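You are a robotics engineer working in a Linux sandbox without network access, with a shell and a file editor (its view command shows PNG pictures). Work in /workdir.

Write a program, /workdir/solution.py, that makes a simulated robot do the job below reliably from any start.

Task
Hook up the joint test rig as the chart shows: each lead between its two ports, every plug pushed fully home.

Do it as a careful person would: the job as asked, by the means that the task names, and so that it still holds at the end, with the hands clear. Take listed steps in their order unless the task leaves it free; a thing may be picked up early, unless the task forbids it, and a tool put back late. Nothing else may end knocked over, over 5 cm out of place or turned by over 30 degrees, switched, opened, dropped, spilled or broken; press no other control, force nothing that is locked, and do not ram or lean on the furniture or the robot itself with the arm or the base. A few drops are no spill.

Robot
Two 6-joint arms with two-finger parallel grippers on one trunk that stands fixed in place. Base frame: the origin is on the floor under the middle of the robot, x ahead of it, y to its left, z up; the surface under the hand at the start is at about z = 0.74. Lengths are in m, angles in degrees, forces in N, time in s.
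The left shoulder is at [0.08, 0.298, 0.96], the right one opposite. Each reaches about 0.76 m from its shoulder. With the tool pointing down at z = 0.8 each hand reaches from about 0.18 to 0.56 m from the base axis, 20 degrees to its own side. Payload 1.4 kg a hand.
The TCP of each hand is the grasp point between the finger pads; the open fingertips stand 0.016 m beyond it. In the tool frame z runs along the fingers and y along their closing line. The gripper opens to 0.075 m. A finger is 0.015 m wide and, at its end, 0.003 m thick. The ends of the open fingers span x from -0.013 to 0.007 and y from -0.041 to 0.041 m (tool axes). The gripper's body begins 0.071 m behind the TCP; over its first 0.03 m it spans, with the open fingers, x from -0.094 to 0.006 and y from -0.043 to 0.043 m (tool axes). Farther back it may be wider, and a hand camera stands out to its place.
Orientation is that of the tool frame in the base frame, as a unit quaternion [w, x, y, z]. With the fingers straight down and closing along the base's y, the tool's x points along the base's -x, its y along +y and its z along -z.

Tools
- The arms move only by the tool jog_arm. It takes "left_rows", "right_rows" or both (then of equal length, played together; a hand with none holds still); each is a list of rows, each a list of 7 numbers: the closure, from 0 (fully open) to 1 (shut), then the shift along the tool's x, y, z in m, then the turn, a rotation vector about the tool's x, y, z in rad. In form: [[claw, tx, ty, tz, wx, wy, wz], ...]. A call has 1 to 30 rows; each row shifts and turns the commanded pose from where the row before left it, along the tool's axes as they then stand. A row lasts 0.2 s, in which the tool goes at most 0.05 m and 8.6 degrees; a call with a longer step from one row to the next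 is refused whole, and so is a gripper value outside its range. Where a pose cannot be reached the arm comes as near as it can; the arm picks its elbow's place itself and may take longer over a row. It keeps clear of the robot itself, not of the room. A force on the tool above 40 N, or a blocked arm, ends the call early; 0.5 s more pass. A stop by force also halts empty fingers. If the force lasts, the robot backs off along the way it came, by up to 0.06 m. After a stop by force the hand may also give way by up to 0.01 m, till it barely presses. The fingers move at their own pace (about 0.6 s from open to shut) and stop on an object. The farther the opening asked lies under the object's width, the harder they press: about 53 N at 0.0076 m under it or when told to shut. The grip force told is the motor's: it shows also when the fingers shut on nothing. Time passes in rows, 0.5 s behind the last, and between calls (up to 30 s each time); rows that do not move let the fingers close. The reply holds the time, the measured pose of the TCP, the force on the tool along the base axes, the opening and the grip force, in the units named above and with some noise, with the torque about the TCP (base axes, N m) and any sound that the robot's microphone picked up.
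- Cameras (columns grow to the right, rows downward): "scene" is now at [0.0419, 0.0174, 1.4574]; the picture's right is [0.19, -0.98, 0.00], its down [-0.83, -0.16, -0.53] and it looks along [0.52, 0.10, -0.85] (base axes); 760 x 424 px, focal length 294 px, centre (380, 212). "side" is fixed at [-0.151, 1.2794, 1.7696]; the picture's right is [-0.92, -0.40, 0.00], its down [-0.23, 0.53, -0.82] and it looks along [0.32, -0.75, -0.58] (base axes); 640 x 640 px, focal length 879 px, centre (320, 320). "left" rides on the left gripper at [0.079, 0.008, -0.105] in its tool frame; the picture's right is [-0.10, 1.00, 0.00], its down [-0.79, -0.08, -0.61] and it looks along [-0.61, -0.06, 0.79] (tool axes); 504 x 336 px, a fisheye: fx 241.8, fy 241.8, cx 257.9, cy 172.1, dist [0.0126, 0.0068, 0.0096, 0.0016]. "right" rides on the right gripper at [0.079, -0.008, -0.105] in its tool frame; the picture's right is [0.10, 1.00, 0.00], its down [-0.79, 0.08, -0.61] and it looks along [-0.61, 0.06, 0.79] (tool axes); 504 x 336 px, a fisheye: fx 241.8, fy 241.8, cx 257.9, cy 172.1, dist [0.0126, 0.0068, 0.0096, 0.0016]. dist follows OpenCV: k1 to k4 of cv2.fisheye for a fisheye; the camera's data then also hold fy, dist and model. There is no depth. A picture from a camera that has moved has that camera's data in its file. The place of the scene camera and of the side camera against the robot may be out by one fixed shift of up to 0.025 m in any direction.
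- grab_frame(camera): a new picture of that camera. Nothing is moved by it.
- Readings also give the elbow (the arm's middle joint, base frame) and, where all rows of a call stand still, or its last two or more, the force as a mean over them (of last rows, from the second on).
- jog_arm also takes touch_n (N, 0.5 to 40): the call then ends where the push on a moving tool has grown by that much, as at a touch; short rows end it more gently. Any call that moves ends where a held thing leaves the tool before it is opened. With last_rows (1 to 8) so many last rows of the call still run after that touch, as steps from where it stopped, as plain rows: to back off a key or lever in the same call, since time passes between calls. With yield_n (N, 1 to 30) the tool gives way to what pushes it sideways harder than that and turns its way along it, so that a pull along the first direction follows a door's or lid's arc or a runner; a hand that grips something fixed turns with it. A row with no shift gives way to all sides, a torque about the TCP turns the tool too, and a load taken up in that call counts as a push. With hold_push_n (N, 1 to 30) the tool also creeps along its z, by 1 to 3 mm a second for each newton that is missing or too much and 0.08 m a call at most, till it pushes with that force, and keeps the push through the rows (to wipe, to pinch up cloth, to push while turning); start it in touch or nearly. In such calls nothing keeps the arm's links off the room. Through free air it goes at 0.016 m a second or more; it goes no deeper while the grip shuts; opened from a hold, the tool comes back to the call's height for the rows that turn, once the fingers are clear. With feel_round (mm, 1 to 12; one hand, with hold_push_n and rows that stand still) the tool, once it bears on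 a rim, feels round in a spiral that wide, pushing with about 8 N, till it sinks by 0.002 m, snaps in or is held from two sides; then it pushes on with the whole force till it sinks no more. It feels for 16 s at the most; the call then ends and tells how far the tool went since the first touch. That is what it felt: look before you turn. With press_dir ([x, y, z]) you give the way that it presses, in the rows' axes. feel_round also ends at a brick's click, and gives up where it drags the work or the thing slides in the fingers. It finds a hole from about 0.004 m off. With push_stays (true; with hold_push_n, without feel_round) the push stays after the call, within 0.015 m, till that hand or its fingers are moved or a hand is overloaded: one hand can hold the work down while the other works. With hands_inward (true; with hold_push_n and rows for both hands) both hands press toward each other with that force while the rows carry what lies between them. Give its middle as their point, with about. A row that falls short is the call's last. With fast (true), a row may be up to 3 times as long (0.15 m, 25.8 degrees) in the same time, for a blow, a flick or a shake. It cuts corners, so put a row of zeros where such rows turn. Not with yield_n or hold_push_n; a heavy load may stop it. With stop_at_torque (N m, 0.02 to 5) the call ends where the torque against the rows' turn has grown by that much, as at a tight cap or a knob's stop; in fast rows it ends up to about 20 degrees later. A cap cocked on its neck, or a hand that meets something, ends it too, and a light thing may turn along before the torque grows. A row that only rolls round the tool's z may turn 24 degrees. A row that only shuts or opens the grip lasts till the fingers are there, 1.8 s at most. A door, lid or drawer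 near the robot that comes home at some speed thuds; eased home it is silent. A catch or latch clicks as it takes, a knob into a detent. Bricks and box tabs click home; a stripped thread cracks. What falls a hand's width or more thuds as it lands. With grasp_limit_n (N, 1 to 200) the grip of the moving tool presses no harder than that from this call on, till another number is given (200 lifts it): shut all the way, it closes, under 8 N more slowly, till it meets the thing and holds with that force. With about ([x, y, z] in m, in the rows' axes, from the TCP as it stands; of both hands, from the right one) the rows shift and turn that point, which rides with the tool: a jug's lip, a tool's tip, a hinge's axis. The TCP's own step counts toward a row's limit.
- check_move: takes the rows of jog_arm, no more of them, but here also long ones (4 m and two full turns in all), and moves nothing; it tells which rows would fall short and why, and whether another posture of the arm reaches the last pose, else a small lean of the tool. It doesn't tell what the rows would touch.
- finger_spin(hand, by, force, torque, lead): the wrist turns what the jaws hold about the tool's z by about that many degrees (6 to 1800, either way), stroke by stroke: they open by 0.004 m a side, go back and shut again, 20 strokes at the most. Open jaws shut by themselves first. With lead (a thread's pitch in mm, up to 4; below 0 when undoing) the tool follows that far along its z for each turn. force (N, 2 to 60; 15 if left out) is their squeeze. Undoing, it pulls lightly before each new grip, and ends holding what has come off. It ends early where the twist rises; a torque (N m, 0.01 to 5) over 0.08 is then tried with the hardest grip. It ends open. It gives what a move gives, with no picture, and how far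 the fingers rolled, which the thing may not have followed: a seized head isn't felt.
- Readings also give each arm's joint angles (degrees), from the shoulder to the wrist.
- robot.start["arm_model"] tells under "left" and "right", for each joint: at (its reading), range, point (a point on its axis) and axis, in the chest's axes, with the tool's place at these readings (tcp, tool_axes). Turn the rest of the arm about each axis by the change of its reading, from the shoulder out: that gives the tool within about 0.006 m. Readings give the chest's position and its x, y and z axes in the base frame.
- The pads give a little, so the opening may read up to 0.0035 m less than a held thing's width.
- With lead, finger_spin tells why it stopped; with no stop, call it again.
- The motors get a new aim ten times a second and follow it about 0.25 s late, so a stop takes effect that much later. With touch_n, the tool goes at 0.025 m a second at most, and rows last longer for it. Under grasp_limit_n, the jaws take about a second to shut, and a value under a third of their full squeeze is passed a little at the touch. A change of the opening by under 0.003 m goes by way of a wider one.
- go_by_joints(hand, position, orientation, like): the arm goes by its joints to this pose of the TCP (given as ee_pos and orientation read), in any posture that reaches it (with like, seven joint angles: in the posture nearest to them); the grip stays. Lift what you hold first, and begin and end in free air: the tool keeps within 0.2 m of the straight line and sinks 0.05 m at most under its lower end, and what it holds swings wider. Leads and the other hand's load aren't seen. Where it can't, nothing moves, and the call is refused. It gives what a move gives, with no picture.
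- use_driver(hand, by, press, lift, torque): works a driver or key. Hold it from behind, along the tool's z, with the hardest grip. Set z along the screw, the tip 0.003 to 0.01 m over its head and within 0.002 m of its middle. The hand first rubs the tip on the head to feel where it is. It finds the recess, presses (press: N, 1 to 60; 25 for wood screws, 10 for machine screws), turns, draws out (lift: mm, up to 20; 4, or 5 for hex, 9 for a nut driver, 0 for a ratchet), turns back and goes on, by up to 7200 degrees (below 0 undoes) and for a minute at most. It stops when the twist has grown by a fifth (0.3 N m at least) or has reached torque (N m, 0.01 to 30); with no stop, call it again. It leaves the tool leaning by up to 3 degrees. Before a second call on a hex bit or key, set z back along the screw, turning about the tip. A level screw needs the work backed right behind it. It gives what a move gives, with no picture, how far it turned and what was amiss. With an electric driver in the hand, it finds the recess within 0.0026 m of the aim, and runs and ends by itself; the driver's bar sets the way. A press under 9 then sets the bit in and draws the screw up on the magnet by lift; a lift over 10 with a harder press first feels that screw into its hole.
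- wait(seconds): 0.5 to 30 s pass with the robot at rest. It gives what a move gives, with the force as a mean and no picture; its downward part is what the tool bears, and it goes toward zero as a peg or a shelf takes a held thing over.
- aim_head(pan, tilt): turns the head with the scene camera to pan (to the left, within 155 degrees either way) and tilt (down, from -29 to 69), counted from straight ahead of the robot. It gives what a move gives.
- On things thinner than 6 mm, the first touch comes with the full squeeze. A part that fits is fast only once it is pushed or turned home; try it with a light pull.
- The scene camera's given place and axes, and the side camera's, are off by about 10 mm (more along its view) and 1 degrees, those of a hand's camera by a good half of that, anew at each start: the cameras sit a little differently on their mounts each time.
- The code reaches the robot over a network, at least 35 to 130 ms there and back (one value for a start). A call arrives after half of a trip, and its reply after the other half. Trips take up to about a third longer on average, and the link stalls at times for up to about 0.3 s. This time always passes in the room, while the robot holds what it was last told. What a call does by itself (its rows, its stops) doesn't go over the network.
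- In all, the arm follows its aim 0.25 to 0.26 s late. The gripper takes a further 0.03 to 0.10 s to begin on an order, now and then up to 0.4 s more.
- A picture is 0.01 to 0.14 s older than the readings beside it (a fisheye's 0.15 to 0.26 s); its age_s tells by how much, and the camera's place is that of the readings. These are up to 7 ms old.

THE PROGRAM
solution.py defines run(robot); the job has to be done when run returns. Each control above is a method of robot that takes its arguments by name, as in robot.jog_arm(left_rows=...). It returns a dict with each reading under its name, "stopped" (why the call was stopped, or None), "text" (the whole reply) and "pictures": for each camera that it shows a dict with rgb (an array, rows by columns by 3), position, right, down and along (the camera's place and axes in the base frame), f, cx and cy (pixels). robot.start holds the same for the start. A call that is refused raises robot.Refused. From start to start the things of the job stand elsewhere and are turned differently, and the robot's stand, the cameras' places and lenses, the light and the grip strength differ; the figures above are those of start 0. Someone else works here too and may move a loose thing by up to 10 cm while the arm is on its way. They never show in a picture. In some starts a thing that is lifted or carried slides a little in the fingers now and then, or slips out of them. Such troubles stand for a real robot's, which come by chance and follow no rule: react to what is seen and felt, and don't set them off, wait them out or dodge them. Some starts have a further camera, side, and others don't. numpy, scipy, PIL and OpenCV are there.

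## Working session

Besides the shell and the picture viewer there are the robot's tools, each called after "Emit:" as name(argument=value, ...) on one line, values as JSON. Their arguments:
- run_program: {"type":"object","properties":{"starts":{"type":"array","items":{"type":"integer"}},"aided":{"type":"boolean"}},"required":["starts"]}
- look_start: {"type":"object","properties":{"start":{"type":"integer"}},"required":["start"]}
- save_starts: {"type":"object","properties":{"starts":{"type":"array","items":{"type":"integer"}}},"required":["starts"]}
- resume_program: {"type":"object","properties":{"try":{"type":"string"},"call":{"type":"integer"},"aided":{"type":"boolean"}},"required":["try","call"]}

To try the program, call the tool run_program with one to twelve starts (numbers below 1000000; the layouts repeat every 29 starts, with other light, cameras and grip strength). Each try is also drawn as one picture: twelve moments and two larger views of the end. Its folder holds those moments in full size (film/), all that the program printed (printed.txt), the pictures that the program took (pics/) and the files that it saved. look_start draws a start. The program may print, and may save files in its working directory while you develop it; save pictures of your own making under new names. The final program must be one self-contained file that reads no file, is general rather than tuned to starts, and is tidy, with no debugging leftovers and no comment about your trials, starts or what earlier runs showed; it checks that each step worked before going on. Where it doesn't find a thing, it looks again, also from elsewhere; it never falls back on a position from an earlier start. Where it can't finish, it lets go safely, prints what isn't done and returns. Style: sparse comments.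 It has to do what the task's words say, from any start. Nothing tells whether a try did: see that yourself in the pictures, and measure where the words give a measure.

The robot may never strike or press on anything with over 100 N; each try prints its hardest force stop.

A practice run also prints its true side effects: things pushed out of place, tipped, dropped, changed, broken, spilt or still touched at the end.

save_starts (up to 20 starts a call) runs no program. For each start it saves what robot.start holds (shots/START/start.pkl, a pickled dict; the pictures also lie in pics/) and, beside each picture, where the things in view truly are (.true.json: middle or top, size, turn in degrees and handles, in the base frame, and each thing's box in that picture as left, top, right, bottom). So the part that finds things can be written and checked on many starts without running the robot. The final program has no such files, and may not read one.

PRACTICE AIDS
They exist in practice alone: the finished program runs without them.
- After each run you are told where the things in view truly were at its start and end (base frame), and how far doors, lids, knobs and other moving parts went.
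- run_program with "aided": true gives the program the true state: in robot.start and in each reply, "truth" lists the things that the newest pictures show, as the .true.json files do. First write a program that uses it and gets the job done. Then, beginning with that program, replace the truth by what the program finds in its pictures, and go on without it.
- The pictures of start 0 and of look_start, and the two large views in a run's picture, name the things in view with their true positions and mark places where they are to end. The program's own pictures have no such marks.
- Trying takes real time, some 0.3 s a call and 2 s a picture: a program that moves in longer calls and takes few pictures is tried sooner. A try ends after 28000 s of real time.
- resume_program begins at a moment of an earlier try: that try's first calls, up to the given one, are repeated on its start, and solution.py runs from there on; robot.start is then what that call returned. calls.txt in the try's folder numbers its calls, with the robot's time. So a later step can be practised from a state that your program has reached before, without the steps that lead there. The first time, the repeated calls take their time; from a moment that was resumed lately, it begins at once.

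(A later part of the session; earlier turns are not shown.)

Emit:
run_program(starts=[300,301,302,303,304,305,306,307,308,309,310,311])

```text
start 300: the program ran to its end; ended at 1026 s after 497 calls; force stops 0; side effects: none; picture: runs/030_start300/film.png
truly, at the start (base frame, m): orange lead middle [0.312, 0.109, 0.745]; orange plug middle [0.446, 0.102, 0.749], turned -109.0 degrees; orange plug middle [0.417, 0.027, 0.748], turned -111.0 degrees; green lead middle [0.322, -0.126, 0.745]; green plug middle [0.444, -0.075, 0.748], turned -85.0 degrees; green plug middle [0.452, -0.155, 0.748], turned -85.0 degrees; grey lead middle [0.315, 0.203, 0.745]; grey plug middle [0.398, 0.307, 0.748], turned -56.0 degrees; grey plug middle [0.441, 0.241, 0.748], turned -56.0 degrees; yellow lead middle [0.34, -0.234, 0.744]; yellow plug middle [0.468, -0.2, 0.748], turned -93.0 degrees; yellow plug middle [0.464, -0.28, 0.748], turned -93.0 degrees; blue lead middle [0.361, -0.086, 0.744]; blue plug middle [0.483, -0.035, 0.748], turned -85.0 degrees; blue plug middle [0.49, -0.115, 0.748], turned -85.0 degrees; manifold middle [0.308, -0.448, 0.746], turned -80.0 degrees
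truly, at the end (base frame, m): orange lead middle [0.412, 0.183, 0.76]; orange plug middle [0.533, 0.273, 0.775], turned -89.0 degrees; orange plug middle [0.533, 0.097, 0.775], turned -91.0 degrees; green lead middle [0.412, 0.141, 0.758]; green plug middle [0.533, 0.229, 0.774], turned -90.0 degrees; green plug middle [0.533, 0.053, 0.774], turned -90.0 degrees; grey lead middle [0.413, 0.098, 0.757]; grey plug middle [0.533, 0.184, 0.775], turned -90.0 degrees; grey plug middle [0.533, 0.009, 0.774], turned -90.0 degrees; yellow lead middle [0.41, -0.101, 0.756]; yellow plug middle [0.533, -0.035, 0.775], turned -90.0 degrees; yellow plug middle [0.533, -0.171, 0.775], turned -90.0 degrees; blue lead middle [0.415, -0.175, 0.757]; blue plug middle [0.533, -0.079, 0.775], turned -90.0 degrees; blue plug middle [0.533, -0.271, 0.775], turned -90.0 degrees; manifold middle [0.308, -0.448, 0.746], turned -80.0 degrees
Taking the orange lead to MOTOR with the left hand.
Taking the orange lead to X1 with the left hand.
Taking the grey lead to BRAKE with the left hand.
Setback: the plug lies otherwise
Taking the grey lead to BRAKE with the right hand.
Taking the grey lead to BRAKE with the left hand.
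Taking the grey lead to X3 with the left hand.
Taking the green lead to ENCODER with the left hand.
Taking the green lead to X2 with the left hand.
Taking the blue lead to SUPPLY with the right hand.
Taking the blue lead to X5 with the right hand.
Taking the yellow lead to STOP with the right hand.
Setback: the fingers shut to 1.6 mm
Taking the yellow lead to X4 with the right hand.
Taking the yellow lead to STOP with the right hand.
All ten plugs are home.

start 301: the program ran to its end; ended at 857 s after 426 calls; force stops 0; side effects: none; picture: runs/030_start301/film.png
truly, at the start (base frame, m): orange lead middle [0.305, 0.184, 0.744]; orange plug middle [0.438, 0.179, 0.748], turned -110.0 degrees; orange plug middle [0.41, 0.103, 0.748], turned -110.0 degrees; green lead middle [0.281, -0.04, 0.745]; green plug middle [0.405, 0.005, 0.748], turned -88.0 degrees; green plug middle [0.409, -0.075, 0.749], turned -89.0 degrees; grey lead middle [0.349, 0.292, 0.744]; grey plug middle [0.482, 0.302, 0.748], turned -103.0 degrees; grey plug middle [0.463, 0.224, 0.748], turned -103.0 degrees; yellow lead middle [0.36, -0.284, 0.744]; yellow plug middle [0.462, -0.199, 0.748], turned -68.0 degrees; yellow plug middle [0.492, -0.273, 0.748], turned -68.0 degrees; blue lead middle [0.369, -0.056, 0.744]; blue plug middle [0.491, -0.003, 0.748], turned -84.0 degrees; blue plug middle [0.499, -0.082, 0.748], turned -84.0 degrees
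truly, at the end (base frame, m): orange lead middle [0.413, 0.185, 0.757]; orange plug middle [0.534, 0.274, 0.775], turned -90.0 degrees; orange plug middle [0.534, 0.097, 0.775], turned -90.0 degrees; green lead middle [0.413, 0.139, 0.757]; green plug middle [0.533, 0.228, 0.774], turned -89.0 degrees; green plug middle [0.533, 0.053, 0.775], turned -91.0 degrees; grey lead middle [0.413, 0.098, 0.759]; grey plug middle [0.534, 0.184, 0.775], turned -90.0 degrees; grey plug middle [0.533, 0.009, 0.775], turned -90.0 degrees; yellow lead middle [0.41, -0.102, 0.757]; yellow plug middle [0.533, -0.035, 0.775], turned -90.0 degrees; yellow plug middle [0.533, -0.171, 0.775], turned -90.0 degrees; blue lead middle [0.414, -0.175, 0.758]; blue plug middle [0.533, -0.079, 0.775], turned -90.0 degrees; blue plug middle [0.532, -0.271, 0.774], turned -90.0 degrees; manifold middle [0.308, -0.448, 0.746], turned -80.0 degrees
Taking the orange lead to MOTOR with the left hand.
Taking the orange lead to X1 with the left hand.
Taking the yellow lead to X4 with the right hand.
Taking the yellow lead to STOP with the right hand.
Taking the blue lead to X5 with the right hand.
Taking the blue lead to SUPPLY with the right hand.
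Taking the green lead to ENCODER with the left hand.
Taking the green lead to X2 with the left hand.
Taking the grey lead to BRAKE with the left hand.
Taking the grey lead to X3 with the left hand.
All ten plugs are home.

start 302: the program ran to its end; ended at 923 s after 449 calls; force stops 0; side effects: none; picture: runs/030_start302/film.png
truly, at the start (base frame, m): orange lead middle [0.354, 0.089, 0.744]; orange plug middle [0.452, 0.179, 0.748], turned -65.0 degrees; orange plug middle [0.486, 0.107, 0.748], turned -65.0 degrees; green lead middle [0.321, -0.124, 0.745]; green plug middle [0.433, -0.078, 0.749], turned -91.0 degrees; green plug middle [0.46, -0.152, 0.748], turned -86.0 degrees; grey lead middle [0.338, 0.317, 0.744]; grey plug middle [0.47, 0.326, 0.748], turned -104.0 degrees; grey plug middle [0.451, 0.248, 0.748], turned -104.0 degrees; yellow lead middle [0.349, -0.265, 0.744]; yellow plug middle [0.48, -0.243, 0.748], turned -98.0 degrees; yellow plug middle [0.469, -0.322, 0.748], turned -98.0 degrees; blue lead middle [0.311, -0.03, 0.745]; blue plug middle [0.42, 0.06, 0.748], turned -66.0 degrees; blue plug middle [0.434, -0.021, 0.748], turned -64.0 degrees; manifold middle [0.308, -0.448, 0.746], turned -80.0 degrees
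truly, at the end (base frame, m): orange lead middle [0.413, 0.184, 0.759]; orange plug middle [0.534, 0.274, 0.775], turned -90.0 degrees; orange plug middle [0.534, 0.097, 0.775], turned -89.0 degrees; green lead middle [0.412, 0.139, 0.756]; green plug middle [0.533, 0.228, 0.775], turned -87.0 degrees; green plug middle [0.533, 0.053, 0.775], turned -91.0 degrees; grey lead middle [0.413, 0.097, 0.759]; grey plug middle [0.533, 0.184, 0.775], turned -90.0 degrees; grey plug middle [0.533, 0.009, 0.774], turned -90.0 degrees; yellow lead middle [0.41, -0.104, 0.757]; yellow plug middle [0.533, -0.035, 0.775], turned -91.0 degrees; yellow plug middle [0.533, -0.171, 0.775], turned -90.0 degrees; blue lead middle [0.415, -0.174, 0.756]; blue plug middle [0.533, -0.079, 0.775], turned -90.0 degrees; blue plug middle [0.533, -0.271, 0.775], turned -91.0 degrees; manifold middle [0.308, -0.448, 0.746], turned -80.0 degrees
Taking the green lead to ENCODER with the left hand.
Taking the green lead to X2 with the left hand.
Taking the blue lead to SUPPLY with the right hand.
Taking the blue lead to X5 with the right hand.
Taking the grey lead to BRAKE with the left hand.
Taking the grey lead to X3 with the left hand.
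Taking the orange lead to X1 with the left hand.
Taking the orange lead to MOTOR with the left hand.
Taking the yellow lead to STOP with the right hand.
Taking the yellow lead to X4 with the right hand.
All ten plugs are home.

start 303: the program ran to its end; ended at 957 s after 476 calls; force stops 0; side effects: none; picture: runs/030_start303/film.png
truly, at the start (base frame, m): orange lead middle [0.262, 0.224, 0.744]; orange plug middle [0.395, 0.214, 0.748], turned -112.0 degrees; orange plug middle [0.365, 0.14, 0.748], turned -112.0 degrees; green lead middle [0.261, -0.083, 0.745]; green plug middle [0.367, 0.001, 0.749], turned -69.0 degrees; green plug middle [0.394, -0.086, 0.748], turned -73.0 degrees; grey lead middle [0.269, 0.384, 0.744]; grey plug middle [0.401, 0.377, 0.748], turned -111.0 degrees; grey plug middle [0.373, 0.302, 0.748], turned -111.0 degrees; yellow lead middle [0.284, -0.244, 0.744]; yellow plug middle [0.389, -0.163, 0.748], turned -70.0 degrees; yellow plug middle [0.416, -0.238, 0.748], turned -70.0 degrees; blue lead middle [0.311, 0.003, 0.744]; blue plug middle [0.428, 0.063, 0.748], turned -81.0 degrees; blue plug middle [0.442, -0.015, 0.748], turned -78.0 degrees; manifold middle [0.258, -0.398, 0.746], turned -80.0 degrees
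truly, at the end (base frame, m): orange lead middle [0.363, 0.233, 0.756]; orange plug middle [0.484, 0.324, 0.775], turned -90.0 degrees; orange plug middle [0.484, 0.147, 0.775], turned -90.0 degrees; green lead middle [0.363, 0.189, 0.758]; green plug middle [0.483, 0.279, 0.774], turned -90.0 degrees; green plug middle [0.483, 0.103, 0.775], turned -90.0 degrees; grey lead middle [0.363, 0.147, 0.757]; grey plug middle [0.483, 0.234, 0.775], turned -89.0 degrees; grey plug middle [0.483, 0.059, 0.775], turned -91.0 degrees; yellow lead middle [0.36, -0.059, 0.757]; yellow plug middle [0.483, 0.015, 0.774], turned -89.0 degrees; yellow plug middle [0.483, -0.121, 0.775], turned -90.0 degrees; blue lead middle [0.365, -0.124, 0.757]; blue plug middle [0.483, -0.029, 0.775], turned -90.0 degrees; blue plug middle [0.483, -0.221, 0.775], turned -90.0 degrees; manifold middle [0.258, -0.398, 0.746], turned -80.0 degrees
Taking the blue lead to X5 with the right hand.
Taking the blue lead to SUPPLY with the right hand.
Taking the grey lead to X3 with the left hand.
Taking the grey lead to X3 with the left hand.
Taking the grey lead to BRAKE with the left hand.
Taking the orange lead to X1 with the left hand.
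Taking the orange lead to MOTOR with the left hand.
Taking the green lead to X2 with the left hand.
Taking the green lead to ENCODER with the left hand.
Taking the yellow lead to STOP with the right hand.
Taking the yellow lead to X4 with the left hand.
All ten plugs are home.

start 304: the program ran to its end; ended at 929 s after 454 calls; force stops 0; side effects: none; picture: runs/030_start304/film.png
truly, at the start (base frame, m): orange lead middle [0.276, 0.039, 0.747]; orange plug middle [0.401, 0.083, 0.749], turned -89.0 degrees; orange plug middle [0.404, 0.01, 0.748], turned -85.0 degrees; green lead middle [0.344, -0.107, 0.744]; green plug middle [0.472, -0.07, 0.748], turned -91.0 degrees; green plug middle [0.47, -0.15, 0.748], turned -91.0 degrees; grey lead middle [0.355, 0.149, 0.745]; grey plug middle [0.459, 0.235, 0.748], turned -65.0 degrees; grey plug middle [0.482, 0.167, 0.749], turned -63.0 degrees; yellow lead middle [0.257, -0.215, 0.743]; yellow plug middle [0.389, -0.195, 0.748], turned -99.0 degrees; yellow plug middle [0.376, -0.274, 0.748], turned -99.0 degrees; blue lead middle [0.351, 0.063, 0.745]; blue plug middle [0.474, 0.104, 0.748], turned -88.0 degrees; blue plug middle [0.48, 0.036, 0.748], turned -86.0 degrees; teal t-shirt middle [0.244, 0.603, 0.773]
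truly, at the end (base frame, m): orange lead middle [0.413, 0.185, 0.756]; orange plug middle [0.534, 0.274, 0.775], turned -89.0 degrees; orange plug middle [0.534, 0.097, 0.775], turned -90.0 degrees; green lead middle [0.412, 0.14, 0.758]; green plug middle [0.533, 0.229, 0.775], turned -90.0 degrees; green plug middle [0.533, 0.053, 0.775], turned -89.0 degrees; grey lead middle [0.413, 0.097, 0.757]; grey plug middle [0.533, 0.184, 0.775], turned -90.0 degrees; grey plug middle [0.533, 0.009, 0.775], turned -90.0 degrees; yellow lead middle [0.41, -0.104, 0.757]; yellow plug middle [0.533, -0.035, 0.775], turned -91.0 degrees; yellow plug middle [0.533, -0.171, 0.775], turned -90.0 degrees; blue lead middle [0.415, -0.179, 0.759]; blue plug middle [0.533, -0.079, 0.775], turned -99.0 degrees; blue plug middle [0.533, -0.271, 0.775], turned -90.0 degrees; manifold middle [0.308, -0.448, 0.746], turned -80.0 degrees
Taking the blue lead to SUPPLY with the right hand.
Taking the blue lead to X5 with the right hand.
Taking the orange lead to MOTOR with the left hand.
Taking the orange lead to X1 with the left hand.
Taking the grey lead to BRAKE with the left hand.
Taking the grey lead to X3 with the left hand.
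Taking the green lead to ENCODER with the left hand.
Taking the green lead to X2 with the left hand.
Taking the yellow lead to STOP with the right hand.
Taking the yellow lead to X4 with the right hand.
All ten plugs are home.

start 305: the program ran to its end; ended at 848 s after 427 calls; force stops 0; side effects: none; picture: runs/030_start305/film.png
truly, at the start (base frame, m): orange lead middle [0.351, 0.104, 0.744]; orange plug middle [0.467, 0.169, 0.748], turned -78.0 degrees; orange plug middle [0.483, 0.091, 0.748], turned -78.0 degrees; green lead middle [0.273, -0.053, 0.745]; green plug middle [0.402, -0.014, 0.749], turned -89.0 degrees; green plug middle [0.398, -0.097, 0.748], turned -92.0 degrees; grey lead middle [0.281, 0.235, 0.744]; grey plug middle [0.406, 0.277, 0.748], turned -89.0 degrees; grey plug middle [0.407, 0.197, 0.748], turned -89.0 degrees; yellow lead middle [0.263, -0.272, 0.743]; yellow plug middle [0.376, -0.201, 0.748], turned -76.0 degrees; yellow plug middle [0.396, -0.278, 0.748], turned -76.0 degrees; blue lead middle [0.365, -0.026, 0.744]; blue plug middle [0.495, 0.001, 0.748], turned -96.0 degrees; blue plug middle [0.486, -0.079, 0.748], turned -96.0 degrees; manifold middle [0.308, -0.448, 0.746], turned -80.0 degrees
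truly, at the end (base frame, m): orange lead middle [0.413, 0.184, 0.759]; orange plug middle [0.533, 0.274, 0.775], turned -90.0 degrees; orange plug middle [0.534, 0.097, 0.775], turned -90.0 degrees; green lead middle [0.413, 0.14, 0.756]; green plug middle [0.533, 0.228, 0.775], turned -89.0 degrees; green plug middle [0.533, 0.053, 0.774], turned -91.0 degrees; grey lead middle [0.413, 0.097, 0.759]; grey plug middle [0.533, 0.184, 0.775], turned -90.0 degrees; grey plug middle [0.533, 0.009, 0.775], turned -89.0 degrees; yellow lead middle [0.41, -0.105, 0.757]; yellow plug middle [0.533, -0.035, 0.775], turned -90.0 degrees; yellow plug middle [0.533, -0.171, 0.775], turned -90.0 degrees; blue lead middle [0.415, -0.174, 0.758]; blue plug middle [0.533, -0.079, 0.775], turned -90.0 degrees; blue plug middle [0.533, -0.271, 0.775], turned -90.0 degrees; manifold middle [0.308, -0.448, 0.746], turned -80.0 degrees
Taking the green lead to ENCODER with the left hand.
Taking the green lead to X2 with the left hand.
Taking the yellow lead to X4 with the right hand.
Taking the yellow lead to STOP with the right hand.
Taking the blue lead to X5 with the right hand.
Taking the blue lead to SUPPLY with the right hand.
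Taking the grey lead to BRAKE with the left hand.
Taking the grey lead to X3 with the left hand.
Taking the orange lead to X1 with the left hand.
Taking the orange lead to MOTOR with the left hand.
All ten plugs are home.

start 306: the program ran to its end; ended at 1207 s after 526 calls; force stops 0; side effects: none; picture: runs/030_start306/film.png
truly, at the start (base frame, m): orange lead middle [0.321, 0.241, 0.745]; orange plug middle [0.449, 0.196, 0.749], turned -124.0 degrees; orange plug middle [0.407, 0.15, 0.748], turned -119.0 degrees; green lead middle [0.292, -0.05, 0.744]; green plug middle [0.389, 0.041, 0.749], turned -64.0 degrees; green plug middle [0.423, -0.032, 0.748], turned -64.0 degrees; grey lead middle [0.345, 0.277, 0.745]; grey plug middle [0.458, 0.342, 0.748], turned -77.0 degrees; grey plug middle [0.474, 0.28, 0.748], turned -73.0 degrees; yellow lead middle [0.379, -0.279, 0.744]; yellow plug middle [0.496, -0.217, 0.748], turned -80.0 degrees; yellow plug middle [0.51, -0.296, 0.748], turned -80.0 degrees; blue lead middle [0.371, 0.045, 0.744]; blue plug middle [0.492, 0.055, 0.748], turned -91.0 degrees; blue plug middle [0.491, -0.026, 0.748], turned -92.0 degrees; manifold middle [0.308, -0.398, 0.746], turned -80.0 degrees
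truly, at the end (base frame, m): orange lead middle [0.413, 0.234, 0.757]; orange plug middle [0.534, 0.324, 0.775], turned -90.0 degrees; orange plug middle [0.534, 0.147, 0.775], turned -90.0 degrees; green lead middle [0.412, 0.19, 0.759]; green plug middle [0.533, 0.279, 0.774], turned -90.0 degrees; green plug middle [0.533, 0.103, 0.775], turned -90.0 degrees; grey lead middle [0.413, 0.15, 0.758]; grey plug middle [0.532, 0.234, 0.775], turned -89.0 degrees; grey plug middle [0.533, 0.059, 0.775], turned -92.0 degrees; yellow lead middle [0.41, -0.055, 0.757]; yellow plug middle [0.533, 0.015, 0.775], turned -89.0 degrees; yellow plug middle [0.533, -0.121, 0.775], turned -90.0 degrees; blue lead middle [0.417, -0.108, 0.758]; blue plug middle [0.533, -0.029, 0.775], turned -90.0 degrees; blue plug middle [0.533, -0.221, 0.775], turned -90.0 degrees; manifold middle [0.308, -0.398, 0.746], turned -80.0 degrees
Taking the grey lead to X3 with the left hand.
Setback: the plug is not where it was
Taking the grey lead to BRAKE with the left hand.
Setback: the plug is not where it was
Taking the grey lead to BRAKE with the left hand.
Setback: stopped in row 12 (left hand): the held thing left the tool; the commanded pose is now the measured one
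Taking the grey lead to X3 with the left hand.
Setback: the plug is not where it was
Taking the grey lead to BRAKE with the left hand.
Setback: the plug is not where it was
Taking the grey lead to BRAKE with the left hand.
Taking the grey lead to X3 with the left hand.
Taking the orange lead to X1 with the left hand.
Taking the orange lead to MOTOR with the left hand.
Setback: the plug is not where it was
Taking the orange lead to MOTOR with the left hand.
Taking the green lead to X2 with the left hand.
Taking the green lead to ENCODER with the left hand.
Setback: the plug sits askew in the fingers
Taking the green lead to ENCODER with the left hand.
Setback: the plug is not where it was
Taking the green lead to ENCODER with the left hand.
Taking the blue lead to SUPPLY with the right hand.
Taking the blue lead to X5 with the right hand.
Taking the yellow lead to STOP with the right hand.
Taking the yellow lead to X4 with the left hand.
All ten plugs are home.

start 307: the program ran to its end; ended at 1385 s after 693 calls; force stops 0; side effects: none; picture: runs/030_start307/film.png
truly, at the start (base frame, m): orange lead middle [0.302, 0.177, 0.745]; orange plug middle [0.424, 0.232, 0.749], turned -82.0 degrees; orange plug middle [0.432, 0.152, 0.748], turned -83.0 degrees; green lead middle [0.302, -0.017, 0.744]; green plug middle [0.418, 0.048, 0.748], turned -78.0 degrees; green plug middle [0.434, -0.03, 0.748], turned -78.0 degrees; grey lead middle [0.374, 0.242, 0.744]; grey plug middle [0.501, 0.281, 0.748], turned -90.0 degrees; grey plug middle [0.5, 0.201, 0.748], turned -90.0 degrees; yellow lead middle [0.309, -0.246, 0.744]; yellow plug middle [0.417, -0.169, 0.748], turned -72.0 degrees; yellow plug middle [0.441, -0.245, 0.748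], turned -72.0 degrees; blue lead middle [0.38, 0.132, 0.753]; blue plug middle [0.502, 0.127, 0.749], turned -101.0 degrees; blue plug middle [0.486, 0.049, 0.748], turned -102.0 degrees; manifold middle [0.308, -0.398, 0.746], turned -80.0 degrees
truly, at the end (base frame, m): orange lead middle [0.413, 0.236, 0.757]; orange plug middle [0.534, 0.324, 0.775], turned -90.0 degrees; orange plug middle [0.533, 0.147, 0.775], turned -90.0 degrees; green lead middle [0.413, 0.191, 0.757]; green plug middle [0.533, 0.278, 0.775], turned -89.0 degrees; green plug middle [0.533, 0.103, 0.775], turned -90.0 degrees; grey lead middle [0.419, 0.139, 0.769]; grey plug middle [0.533, 0.059, 0.775], turned 155.0 degrees; grey plug middle [0.533, 0.234, 0.774], turned -90.0 degrees; yellow lead middle [0.41, -0.055, 0.757]; yellow plug middle [0.533, 0.015, 0.775], turned -89.0 degrees; yellow plug middle [0.533, -0.121, 0.775], turned -90.0 degrees; blue lead middle [0.426, -0.101, 0.761]; blue plug middle [0.533, -0.029, 0.775], turned -89.0 degrees; blue plug middle [0.533, -0.221, 0.775], turned -91.0 degrees; manifold middle [0.308, -0.398, 0.746], turned -80.0 degrees
Taking the blue lead to SUPPLY with the right hand.
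Taking the blue lead to SUPPLY with the right hand.
Taking the blue lead to X5 with the right hand.
Taking the orange lead to MOTOR with the left hand.
Setback: the plug sits askew in the fingers
Taking the orange lead to X1 with the left hand.
Taking the orange lead to MOTOR with the left hand.
Taking the grey lead to BRAKE with the left hand.
Setback: the plug does not enter
Taking the green lead to ENCODER with the left hand.
Taking the green lead to X2 with the left hand.
Taking the grey lead to BRAKE with the left hand.
Taking the grey lead to X3 with the left hand.
Taking the yellow lead to STOP with the right hand.
Taking the yellow lead to X4 with the left hand.
Setback: a cable is caught between the fingers
Taking the yellow lead to X4 with the right hand.
Setback: the plug was lost from sight
Taking the yellow lead to X4 with the left hand.
All ten plugs are home.

start 308: the program ran to its end; ended at 1167 s after 613 calls; force stops 0; side effects: none; picture: runs/030_start308/film.png
truly, at the start (base frame, m): orange lead middle [0.261, 0.072, 0.743]; orange plug middle [0.391, 0.099, 0.748], turned -96.0 degrees; orange plug middle [0.383, 0.02, 0.748], turned -96.0 degrees; green lead middle [0.374, -0.111, 0.744]; green plug middle [0.5, -0.07, 0.748], turned -89.0 degrees; green plug middle [0.501, -0.15, 0.748], turned -89.0 degrees; grey lead middle [0.337, 0.216, 0.744]; grey plug middle [0.469, 0.232, 0.748], turned -101.0 degrees; grey plug middle [0.454, 0.153, 0.748], turned -101.0 degrees; yellow lead middle [0.357, -0.274, 0.744]; yellow plug middle [0.473, -0.209, 0.748], turned -78.0 degrees; yellow plug middle [0.489, -0.287, 0.748], turned -78.0 degrees; blue lead middle [0.36, 0.066, 0.746]; blue plug middle [0.492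, 0.066, 0.748], turned -110.0 degrees; blue plug middle [0.464, -0.008, 0.748], turned -110.0 degrees; manifold middle [0.308, -0.448, 0.746], turned -80.0 degrees
truly, at the end (base frame, m): orange lead middle [0.413, 0.185, 0.757]; orange plug middle [0.534, 0.274, 0.775], turned -90.0 degrees; orange plug middle [0.534, 0.097, 0.775], turned -90.0 degrees; green lead middle [0.412, 0.141, 0.758]; green plug middle [0.533, 0.229, 0.774], turned -90.0 degrees; green plug middle [0.533, 0.053, 0.775], turned -92.0 degrees; grey lead middle [0.413, 0.099, 0.757]; grey plug middle [0.533, 0.184, 0.775], turned -90.0 degrees; grey plug middle [0.533, 0.009, 0.775], turned -90.0 degrees; yellow lead middle [0.41, -0.1, 0.756]; yellow plug middle [0.533, -0.035, 0.775], turned -90.0 degrees; yellow plug middle [0.533, -0.171, 0.775], turned -90.0 degrees; blue lead middle [0.417, -0.179, 0.757]; blue plug middle [0.533, -0.079, 0.775], turned -90.0 degrees; blue plug middle [0.533, -0.271, 0.775], turned -90.0 degrees; manifold middle [0.308, -0.448, 0.746], turned -80.0 degrees
Taking the blue lead to SUPPLY with the right hand.
Taking the blue lead to X5 with the right hand.
Taking the orange lead to X1 with the left hand.
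Taking the orange lead to MOTOR with the left hand.
Taking the grey lead to BRAKE with the left hand.
Taking the grey lead to X3 with the left hand.
Setback: the plug sits askew in the fingers
Taking the grey lead to X3 with the left hand.
Taking the green lead to X2 with the right hand.
Taking the green lead to ENCODER with the left hand.
Setback: the plug does not enter
Taking the green lead to ENCODER with the left hand.
Taking the yellow lead to X4 with the right hand.
Setback: stopped in row 10 (right hand): the held thing left the tool; the commanded pose is now the measured one
Taking the yellow lead to STOP with the right hand.
Setback: the plug lies otherwise
Taking the yellow lead to X4 with the right hand.
Taking the yellow lead to STOP with the right hand.
All ten plugs are home.

start 309: the program ran to its end; ended at 1042 s after 516 calls; force stops 0; side effects: none; picture: runs/030_start309/film.png
truly, at the start (base frame, m): orange lead middle [0.3, 0.162, 0.744]; orange plug middle [0.42, 0.221, 0.748], turned -81.0 degrees; orange plug middle [0.432, 0.142, 0.748], turned -81.0 degrees; green lead middle [0.28, 0.054, 0.744]; green plug middle [0.411, 0.075, 0.748], turned -98.0 degrees; green plug middle [0.399, -0.004, 0.748], turned -98.0 degrees; grey lead middle [0.292, 0.294, 0.744]; grey plug middle [0.417, 0.338, 0.748], turned -88.0 degrees; grey plug middle [0.42, 0.258, 0.748], turned -88.0 degrees; yellow lead middle [0.268, -0.172, 0.743]; yellow plug middle [0.37, -0.087, 0.748], turned -68.0 degrees; yellow plug middle [0.4, -0.162, 0.748], turned -68.0 degrees; blue lead middle [0.374, 0.038, 0.751]; blue plug middle [0.489, 0.101, 0.748], turned -81.0 degrees; blue plug middle [0.502, 0.022, 0.748], turned -81.0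 degrees; manifold middle [0.308, -0.398, 0.746], turned -80.0 degrees
truly, at the end (base frame, m): orange lead middle [0.413, 0.237, 0.756]; orange plug middle [0.534, 0.324, 0.775], turned -90.0 degrees; orange plug middle [0.534, 0.147, 0.775], turned -91.0 degrees; green lead middle [0.413, 0.19, 0.758]; green plug middle [0.533, 0.278, 0.775], turned -89.0 degrees; green plug middle [0.533, 0.103, 0.775], turned -91.0 degrees; grey lead middle [0.413, 0.147, 0.759]; grey plug middle [0.533, 0.234, 0.775], turned -90.0 degrees; grey plug middle [0.533, 0.059, 0.775], turned -89.0 degrees; yellow lead middle [0.41, -0.052, 0.757]; yellow plug middle [0.533, 0.015, 0.775], turned -90.0 degrees; yellow plug middle [0.533, -0.121, 0.775], turned -90.0 degrees; blue lead middle [0.415, -0.127, 0.763]; blue plug middle [0.533, -0.029, 0.775], turned -91.0 degrees; blue plug middle [0.533, -0.221, 0.775], turned -89.0 degrees; manifold middle [0.308, -0.398, 0.746], turned -80.0 degrees
Taking the orange lead to MOTOR with the left hand.
Taking the orange lead to X1 with the left hand.
Taking the yellow lead to STOP with the right hand.
Taking the yellow lead to X4 with the right hand.
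Taking the blue lead to X5 with the right hand.
Taking the blue lead to SUPPLY with the right hand.
Taking the green lead to ENCODER with the left hand.
Taking the green lead to ENCODER with the left hand.
Taking the green lead to X2 with the left hand.
Taking the grey lead to BRAKE with the left hand.
Taking the grey lead to X3 with the left hand.
All ten plugs are home.

start 310: the program ran to its end; ended at 993 s after 478 calls; force stops 0; side effects: none; picture: runs/030_start310/film.png
truly, at the start (base frame, m): orange lead middle [0.333, 0.184, 0.747]; orange plug middle [0.469, 0.182, 0.749], turned -110.0 degrees; orange plug middle [0.44, 0.109, 0.748], turned -104.0 degrees; green lead middle [0.291, 0.004, 0.745]; green plug middle [0.419, 0.041, 0.748], turned -91.0 degrees; green plug middle [0.416, -0.046, 0.749], turned -95.0 degrees; grey lead middle [0.366, 0.209, 0.745]; grey plug middle [0.455, 0.309, 0.748], turned -57.0 degrees; grey plug middle [0.494, 0.239, 0.748], turned -58.0 degrees; yellow lead middle [0.367, -0.024, 0.744]; yellow plug middle [0.499, -0.028, 0.748], turned -110.0 degrees; yellow plug middle [0.472, -0.103, 0.748], turned -107.0 degrees; blue lead middle [0.363, 0.111, 0.745]; blue plug middle [0.485, 0.146, 0.749], turned -94.0 degrees; blue plug middle [0.492, 0.068, 0.748], turned -92.0 degrees; manifold middle [0.308, -0.348, 0.746], turned -80.0 degrees
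truly, at the end (base frame, m): orange lead middle [0.413, 0.286, 0.757]; orange plug middle [0.534, 0.374, 0.775], turned -90.0 degrees; orange plug middle [0.534, 0.197, 0.775], turned -90.0 degrees; green lead middle [0.412, 0.242, 0.759]; green plug middle [0.533, 0.329, 0.774], turned -89.0 degrees; green plug middle [0.533, 0.153, 0.775], turned -90.0 degrees; grey lead middle [0.413, 0.195, 0.757]; grey plug middle [0.533, 0.284, 0.775], turned -90.0 degrees; grey plug middle [0.533, 0.109, 0.775], turned -90.0 degrees; yellow lead middle [0.41, -0.005, 0.757]; yellow plug middle [0.533, 0.065, 0.775], turned -90.0 degrees; yellow plug middle [0.533, -0.071, 0.775], turned -90.0 degrees; blue lead middle [0.415, -0.073, 0.756]; blue plug middle [0.533, 0.021, 0.775], turned -89.0 degrees; blue plug middle [0.533, -0.171, 0.774], turned -91.0 degrees; coupling middle [0.308, -0.468, 0.749], turned -70.0 degrees
Taking the orange lead to X1 with the left hand.
Taking the orange lead to MOTOR with the left hand.
Taking the grey lead to BRAKE with the left hand.
Taking the grey lead to X3 with the left hand.
Taking the green lead to X2 with the left hand.
Taking the green lead to ENCODER with the left hand.
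Taking the blue lead to SUPPLY with the left hand.
Taking the blue lead to X5 with the left hand.
Taking the blue lead to SUPPLY with the right hand.
Taking the yellow lead to STOP with the right hand.
Taking the yellow lead to X4 with the left hand.
All ten plugs are home.

start 311: the program ran to its end; ended at 916 s after 448 calls; force stops 0; side effects: none; picture: runs/030_start311/film.png
truly, at the start (base frame, m): orange lead middle [0.358, 0.103, 0.744]; orange plug middle [0.489, 0.124, 0.748], turned -98.0 degrees; orange plug middle [0.478, 0.045, 0.748], turned -98.0 degrees; green lead middle [0.273, -0.083, 0.745]; green plug middle [0.398, -0.069, 0.749], turned -104.0 degrees; green plug middle [0.399, -0.133, 0.748], turned -94.0 degrees; grey lead middle [0.327, 0.237, 0.744]; grey plug middle [0.46, 0.244, 0.748], turned -104.0 degrees; grey plug middle [0.44, 0.167, 0.748], turned -104.0 degrees; yellow lead middle [0.29, -0.335, 0.744]; yellow plug middle [0.398, -0.258, 0.748], turned -72.0 degrees; yellow plug middle [0.422, -0.335, 0.748], turned -72.0 degrees; blue lead middle [0.368, -0.07, 0.744]; blue plug middle [0.483, -0.017, 0.748], turned -89.0 degrees; blue plug middle [0.503, -0.096, 0.748], turned -83.0 degrees; teal t-shirt middle [0.244, 0.553, 0.773]
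truly, at the end (base frame, m): orange lead middle [0.413, 0.134, 0.757]; orange plug middle [0.534, 0.224, 0.774], turned -90.0 degrees; orange plug middle [0.534, 0.047, 0.775], turned -90.0 degrees; green lead middle [0.412, 0.091, 0.758]; green plug middle [0.533, 0.179, 0.774], turned -90.0 degrees; green plug middle [0.533, 0.003, 0.774], turned -90.0 degrees; grey lead middle [0.413, 0.047, 0.757]; grey plug middle [0.533, 0.134, 0.775], turned -89.0 degrees; grey plug middle [0.533, -0.041, 0.775], turned -91.0 degrees; yellow lead middle [0.41, -0.155, 0.757]; yellow plug middle [0.533, -0.085, 0.775], turned -90.0 degrees; yellow plug middle [0.533, -0.221, 0.775], turned -90.0 degrees; blue lead middle [0.415, -0.224, 0.756]; blue plug middle [0.533, -0.129, 0.775], turned -90.0 degrees; blue plug middle [0.533, -0.321, 0.775], turned -90.0 degrees; teal t-shirt middle [0.244, 0.553, 0.773]
Taking the grey lead to BRAKE with the left hand.
Taking the grey lead to X3 with the right hand.
Taking the orange lead to X1 with the left hand.
Taking the orange lead to MOTOR with the left hand.
Taking the orange lead to MOTOR with the left hand.
Taking the green lead to X2 with the left hand.
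Taking the green lead to ENCODER with the left hand.
Taking the blue lead to SUPPLY with the right hand.
Taking the blue lead to X5 with the right hand.
Taking the yellow lead to STOP with the right hand.
Taking the yellow lead to X4 with the right hand.
All ten plugs are home.
```

```bash
cd /workdir && md5sum solution.py final_v8.py && ls runs | tail -13 && ls runs/030_start307 runs/030_start307/film && ls runs/030_start307/pics | tail -8
```

```text
2b80a6563060332958176c5b02bca53e  solution.py
2b80a6563060332958176c5b02bca53e  final_v8.py
029_start92
030_start300
030_start301
030_start302
030_start303
030_start304
030_start305
030_start306
030_start307
030_start308
030_start309
030_start310
030_start311
runs/030_start307:
calls.txt
film
film.png
pics
printed.txt
solution.py

runs/030_start307/film:
00_0s.png
01_69s.png
02_132s.png
03_187s.png
04_321s.png
05_485s.png
06_657s.png
07_834s.png
08_981s.png
09_1139s.png
10_1239s.png
11_1385s.png
731_left.json
731_left.png
733_left.json
733_left.png
738_right.json
738_right.png
740_right.json
740_right.png
```

View /workdir/runs/030_start307/film.png

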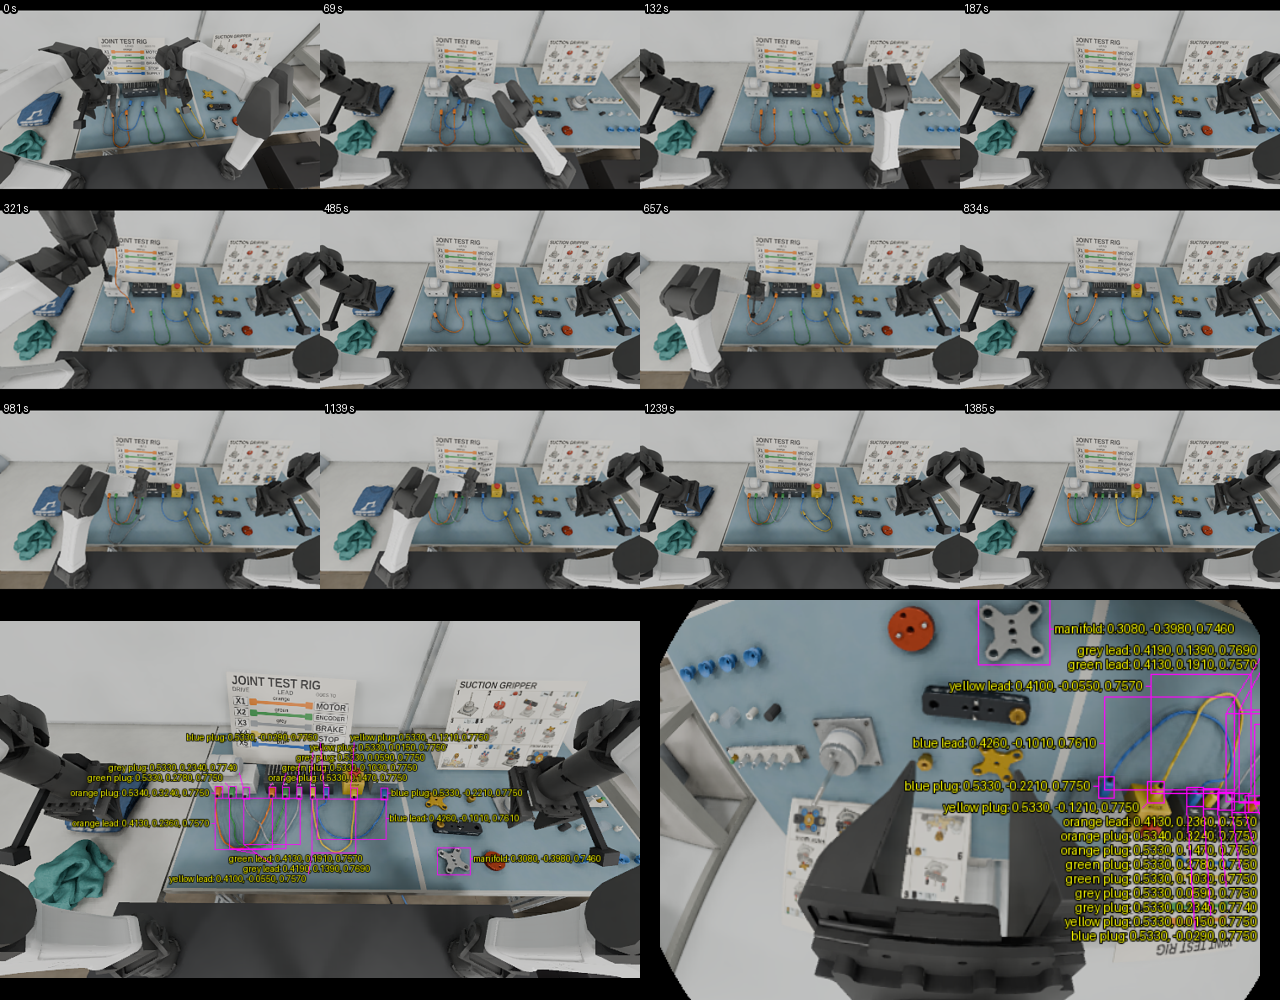

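```bash
cd /workdir && python - <<'EOF'
from PIL import Image
a=[Image.open(f'runs/030_start307/pics/{n}.png').convert('RGB') for n in ('733_left','738_right')]
out=Image.new('RGB',(1260,1680//1))
out=Image.new('RGB',(1260,840))
out.paste(a[0].resize((1260,840),Image.LANCZOS),(0,0))
out.save('v/a.png')
EOF
tail -14 runs/030_start307/calls.txt | cut -c1-140
```

```text
680 1361.4 s jog_arm
681 1363.0 s go_by_joints
682 1365.8 s jog_arm
683 1365.9 s grab_frame
684 1369.7 s jog_arm
685 1369.7 s grab_frame
686 1373.0 s jog_arm
687 1374.4 s go_by_joints
688 1377.9 s jog_arm
689 1378.0 s grab_frame
690 1381.1 s jog_arm
691 1381.2 s grab_frame
692 1383.9 s jog_arm
693 1385.4 s go_by_joints
```

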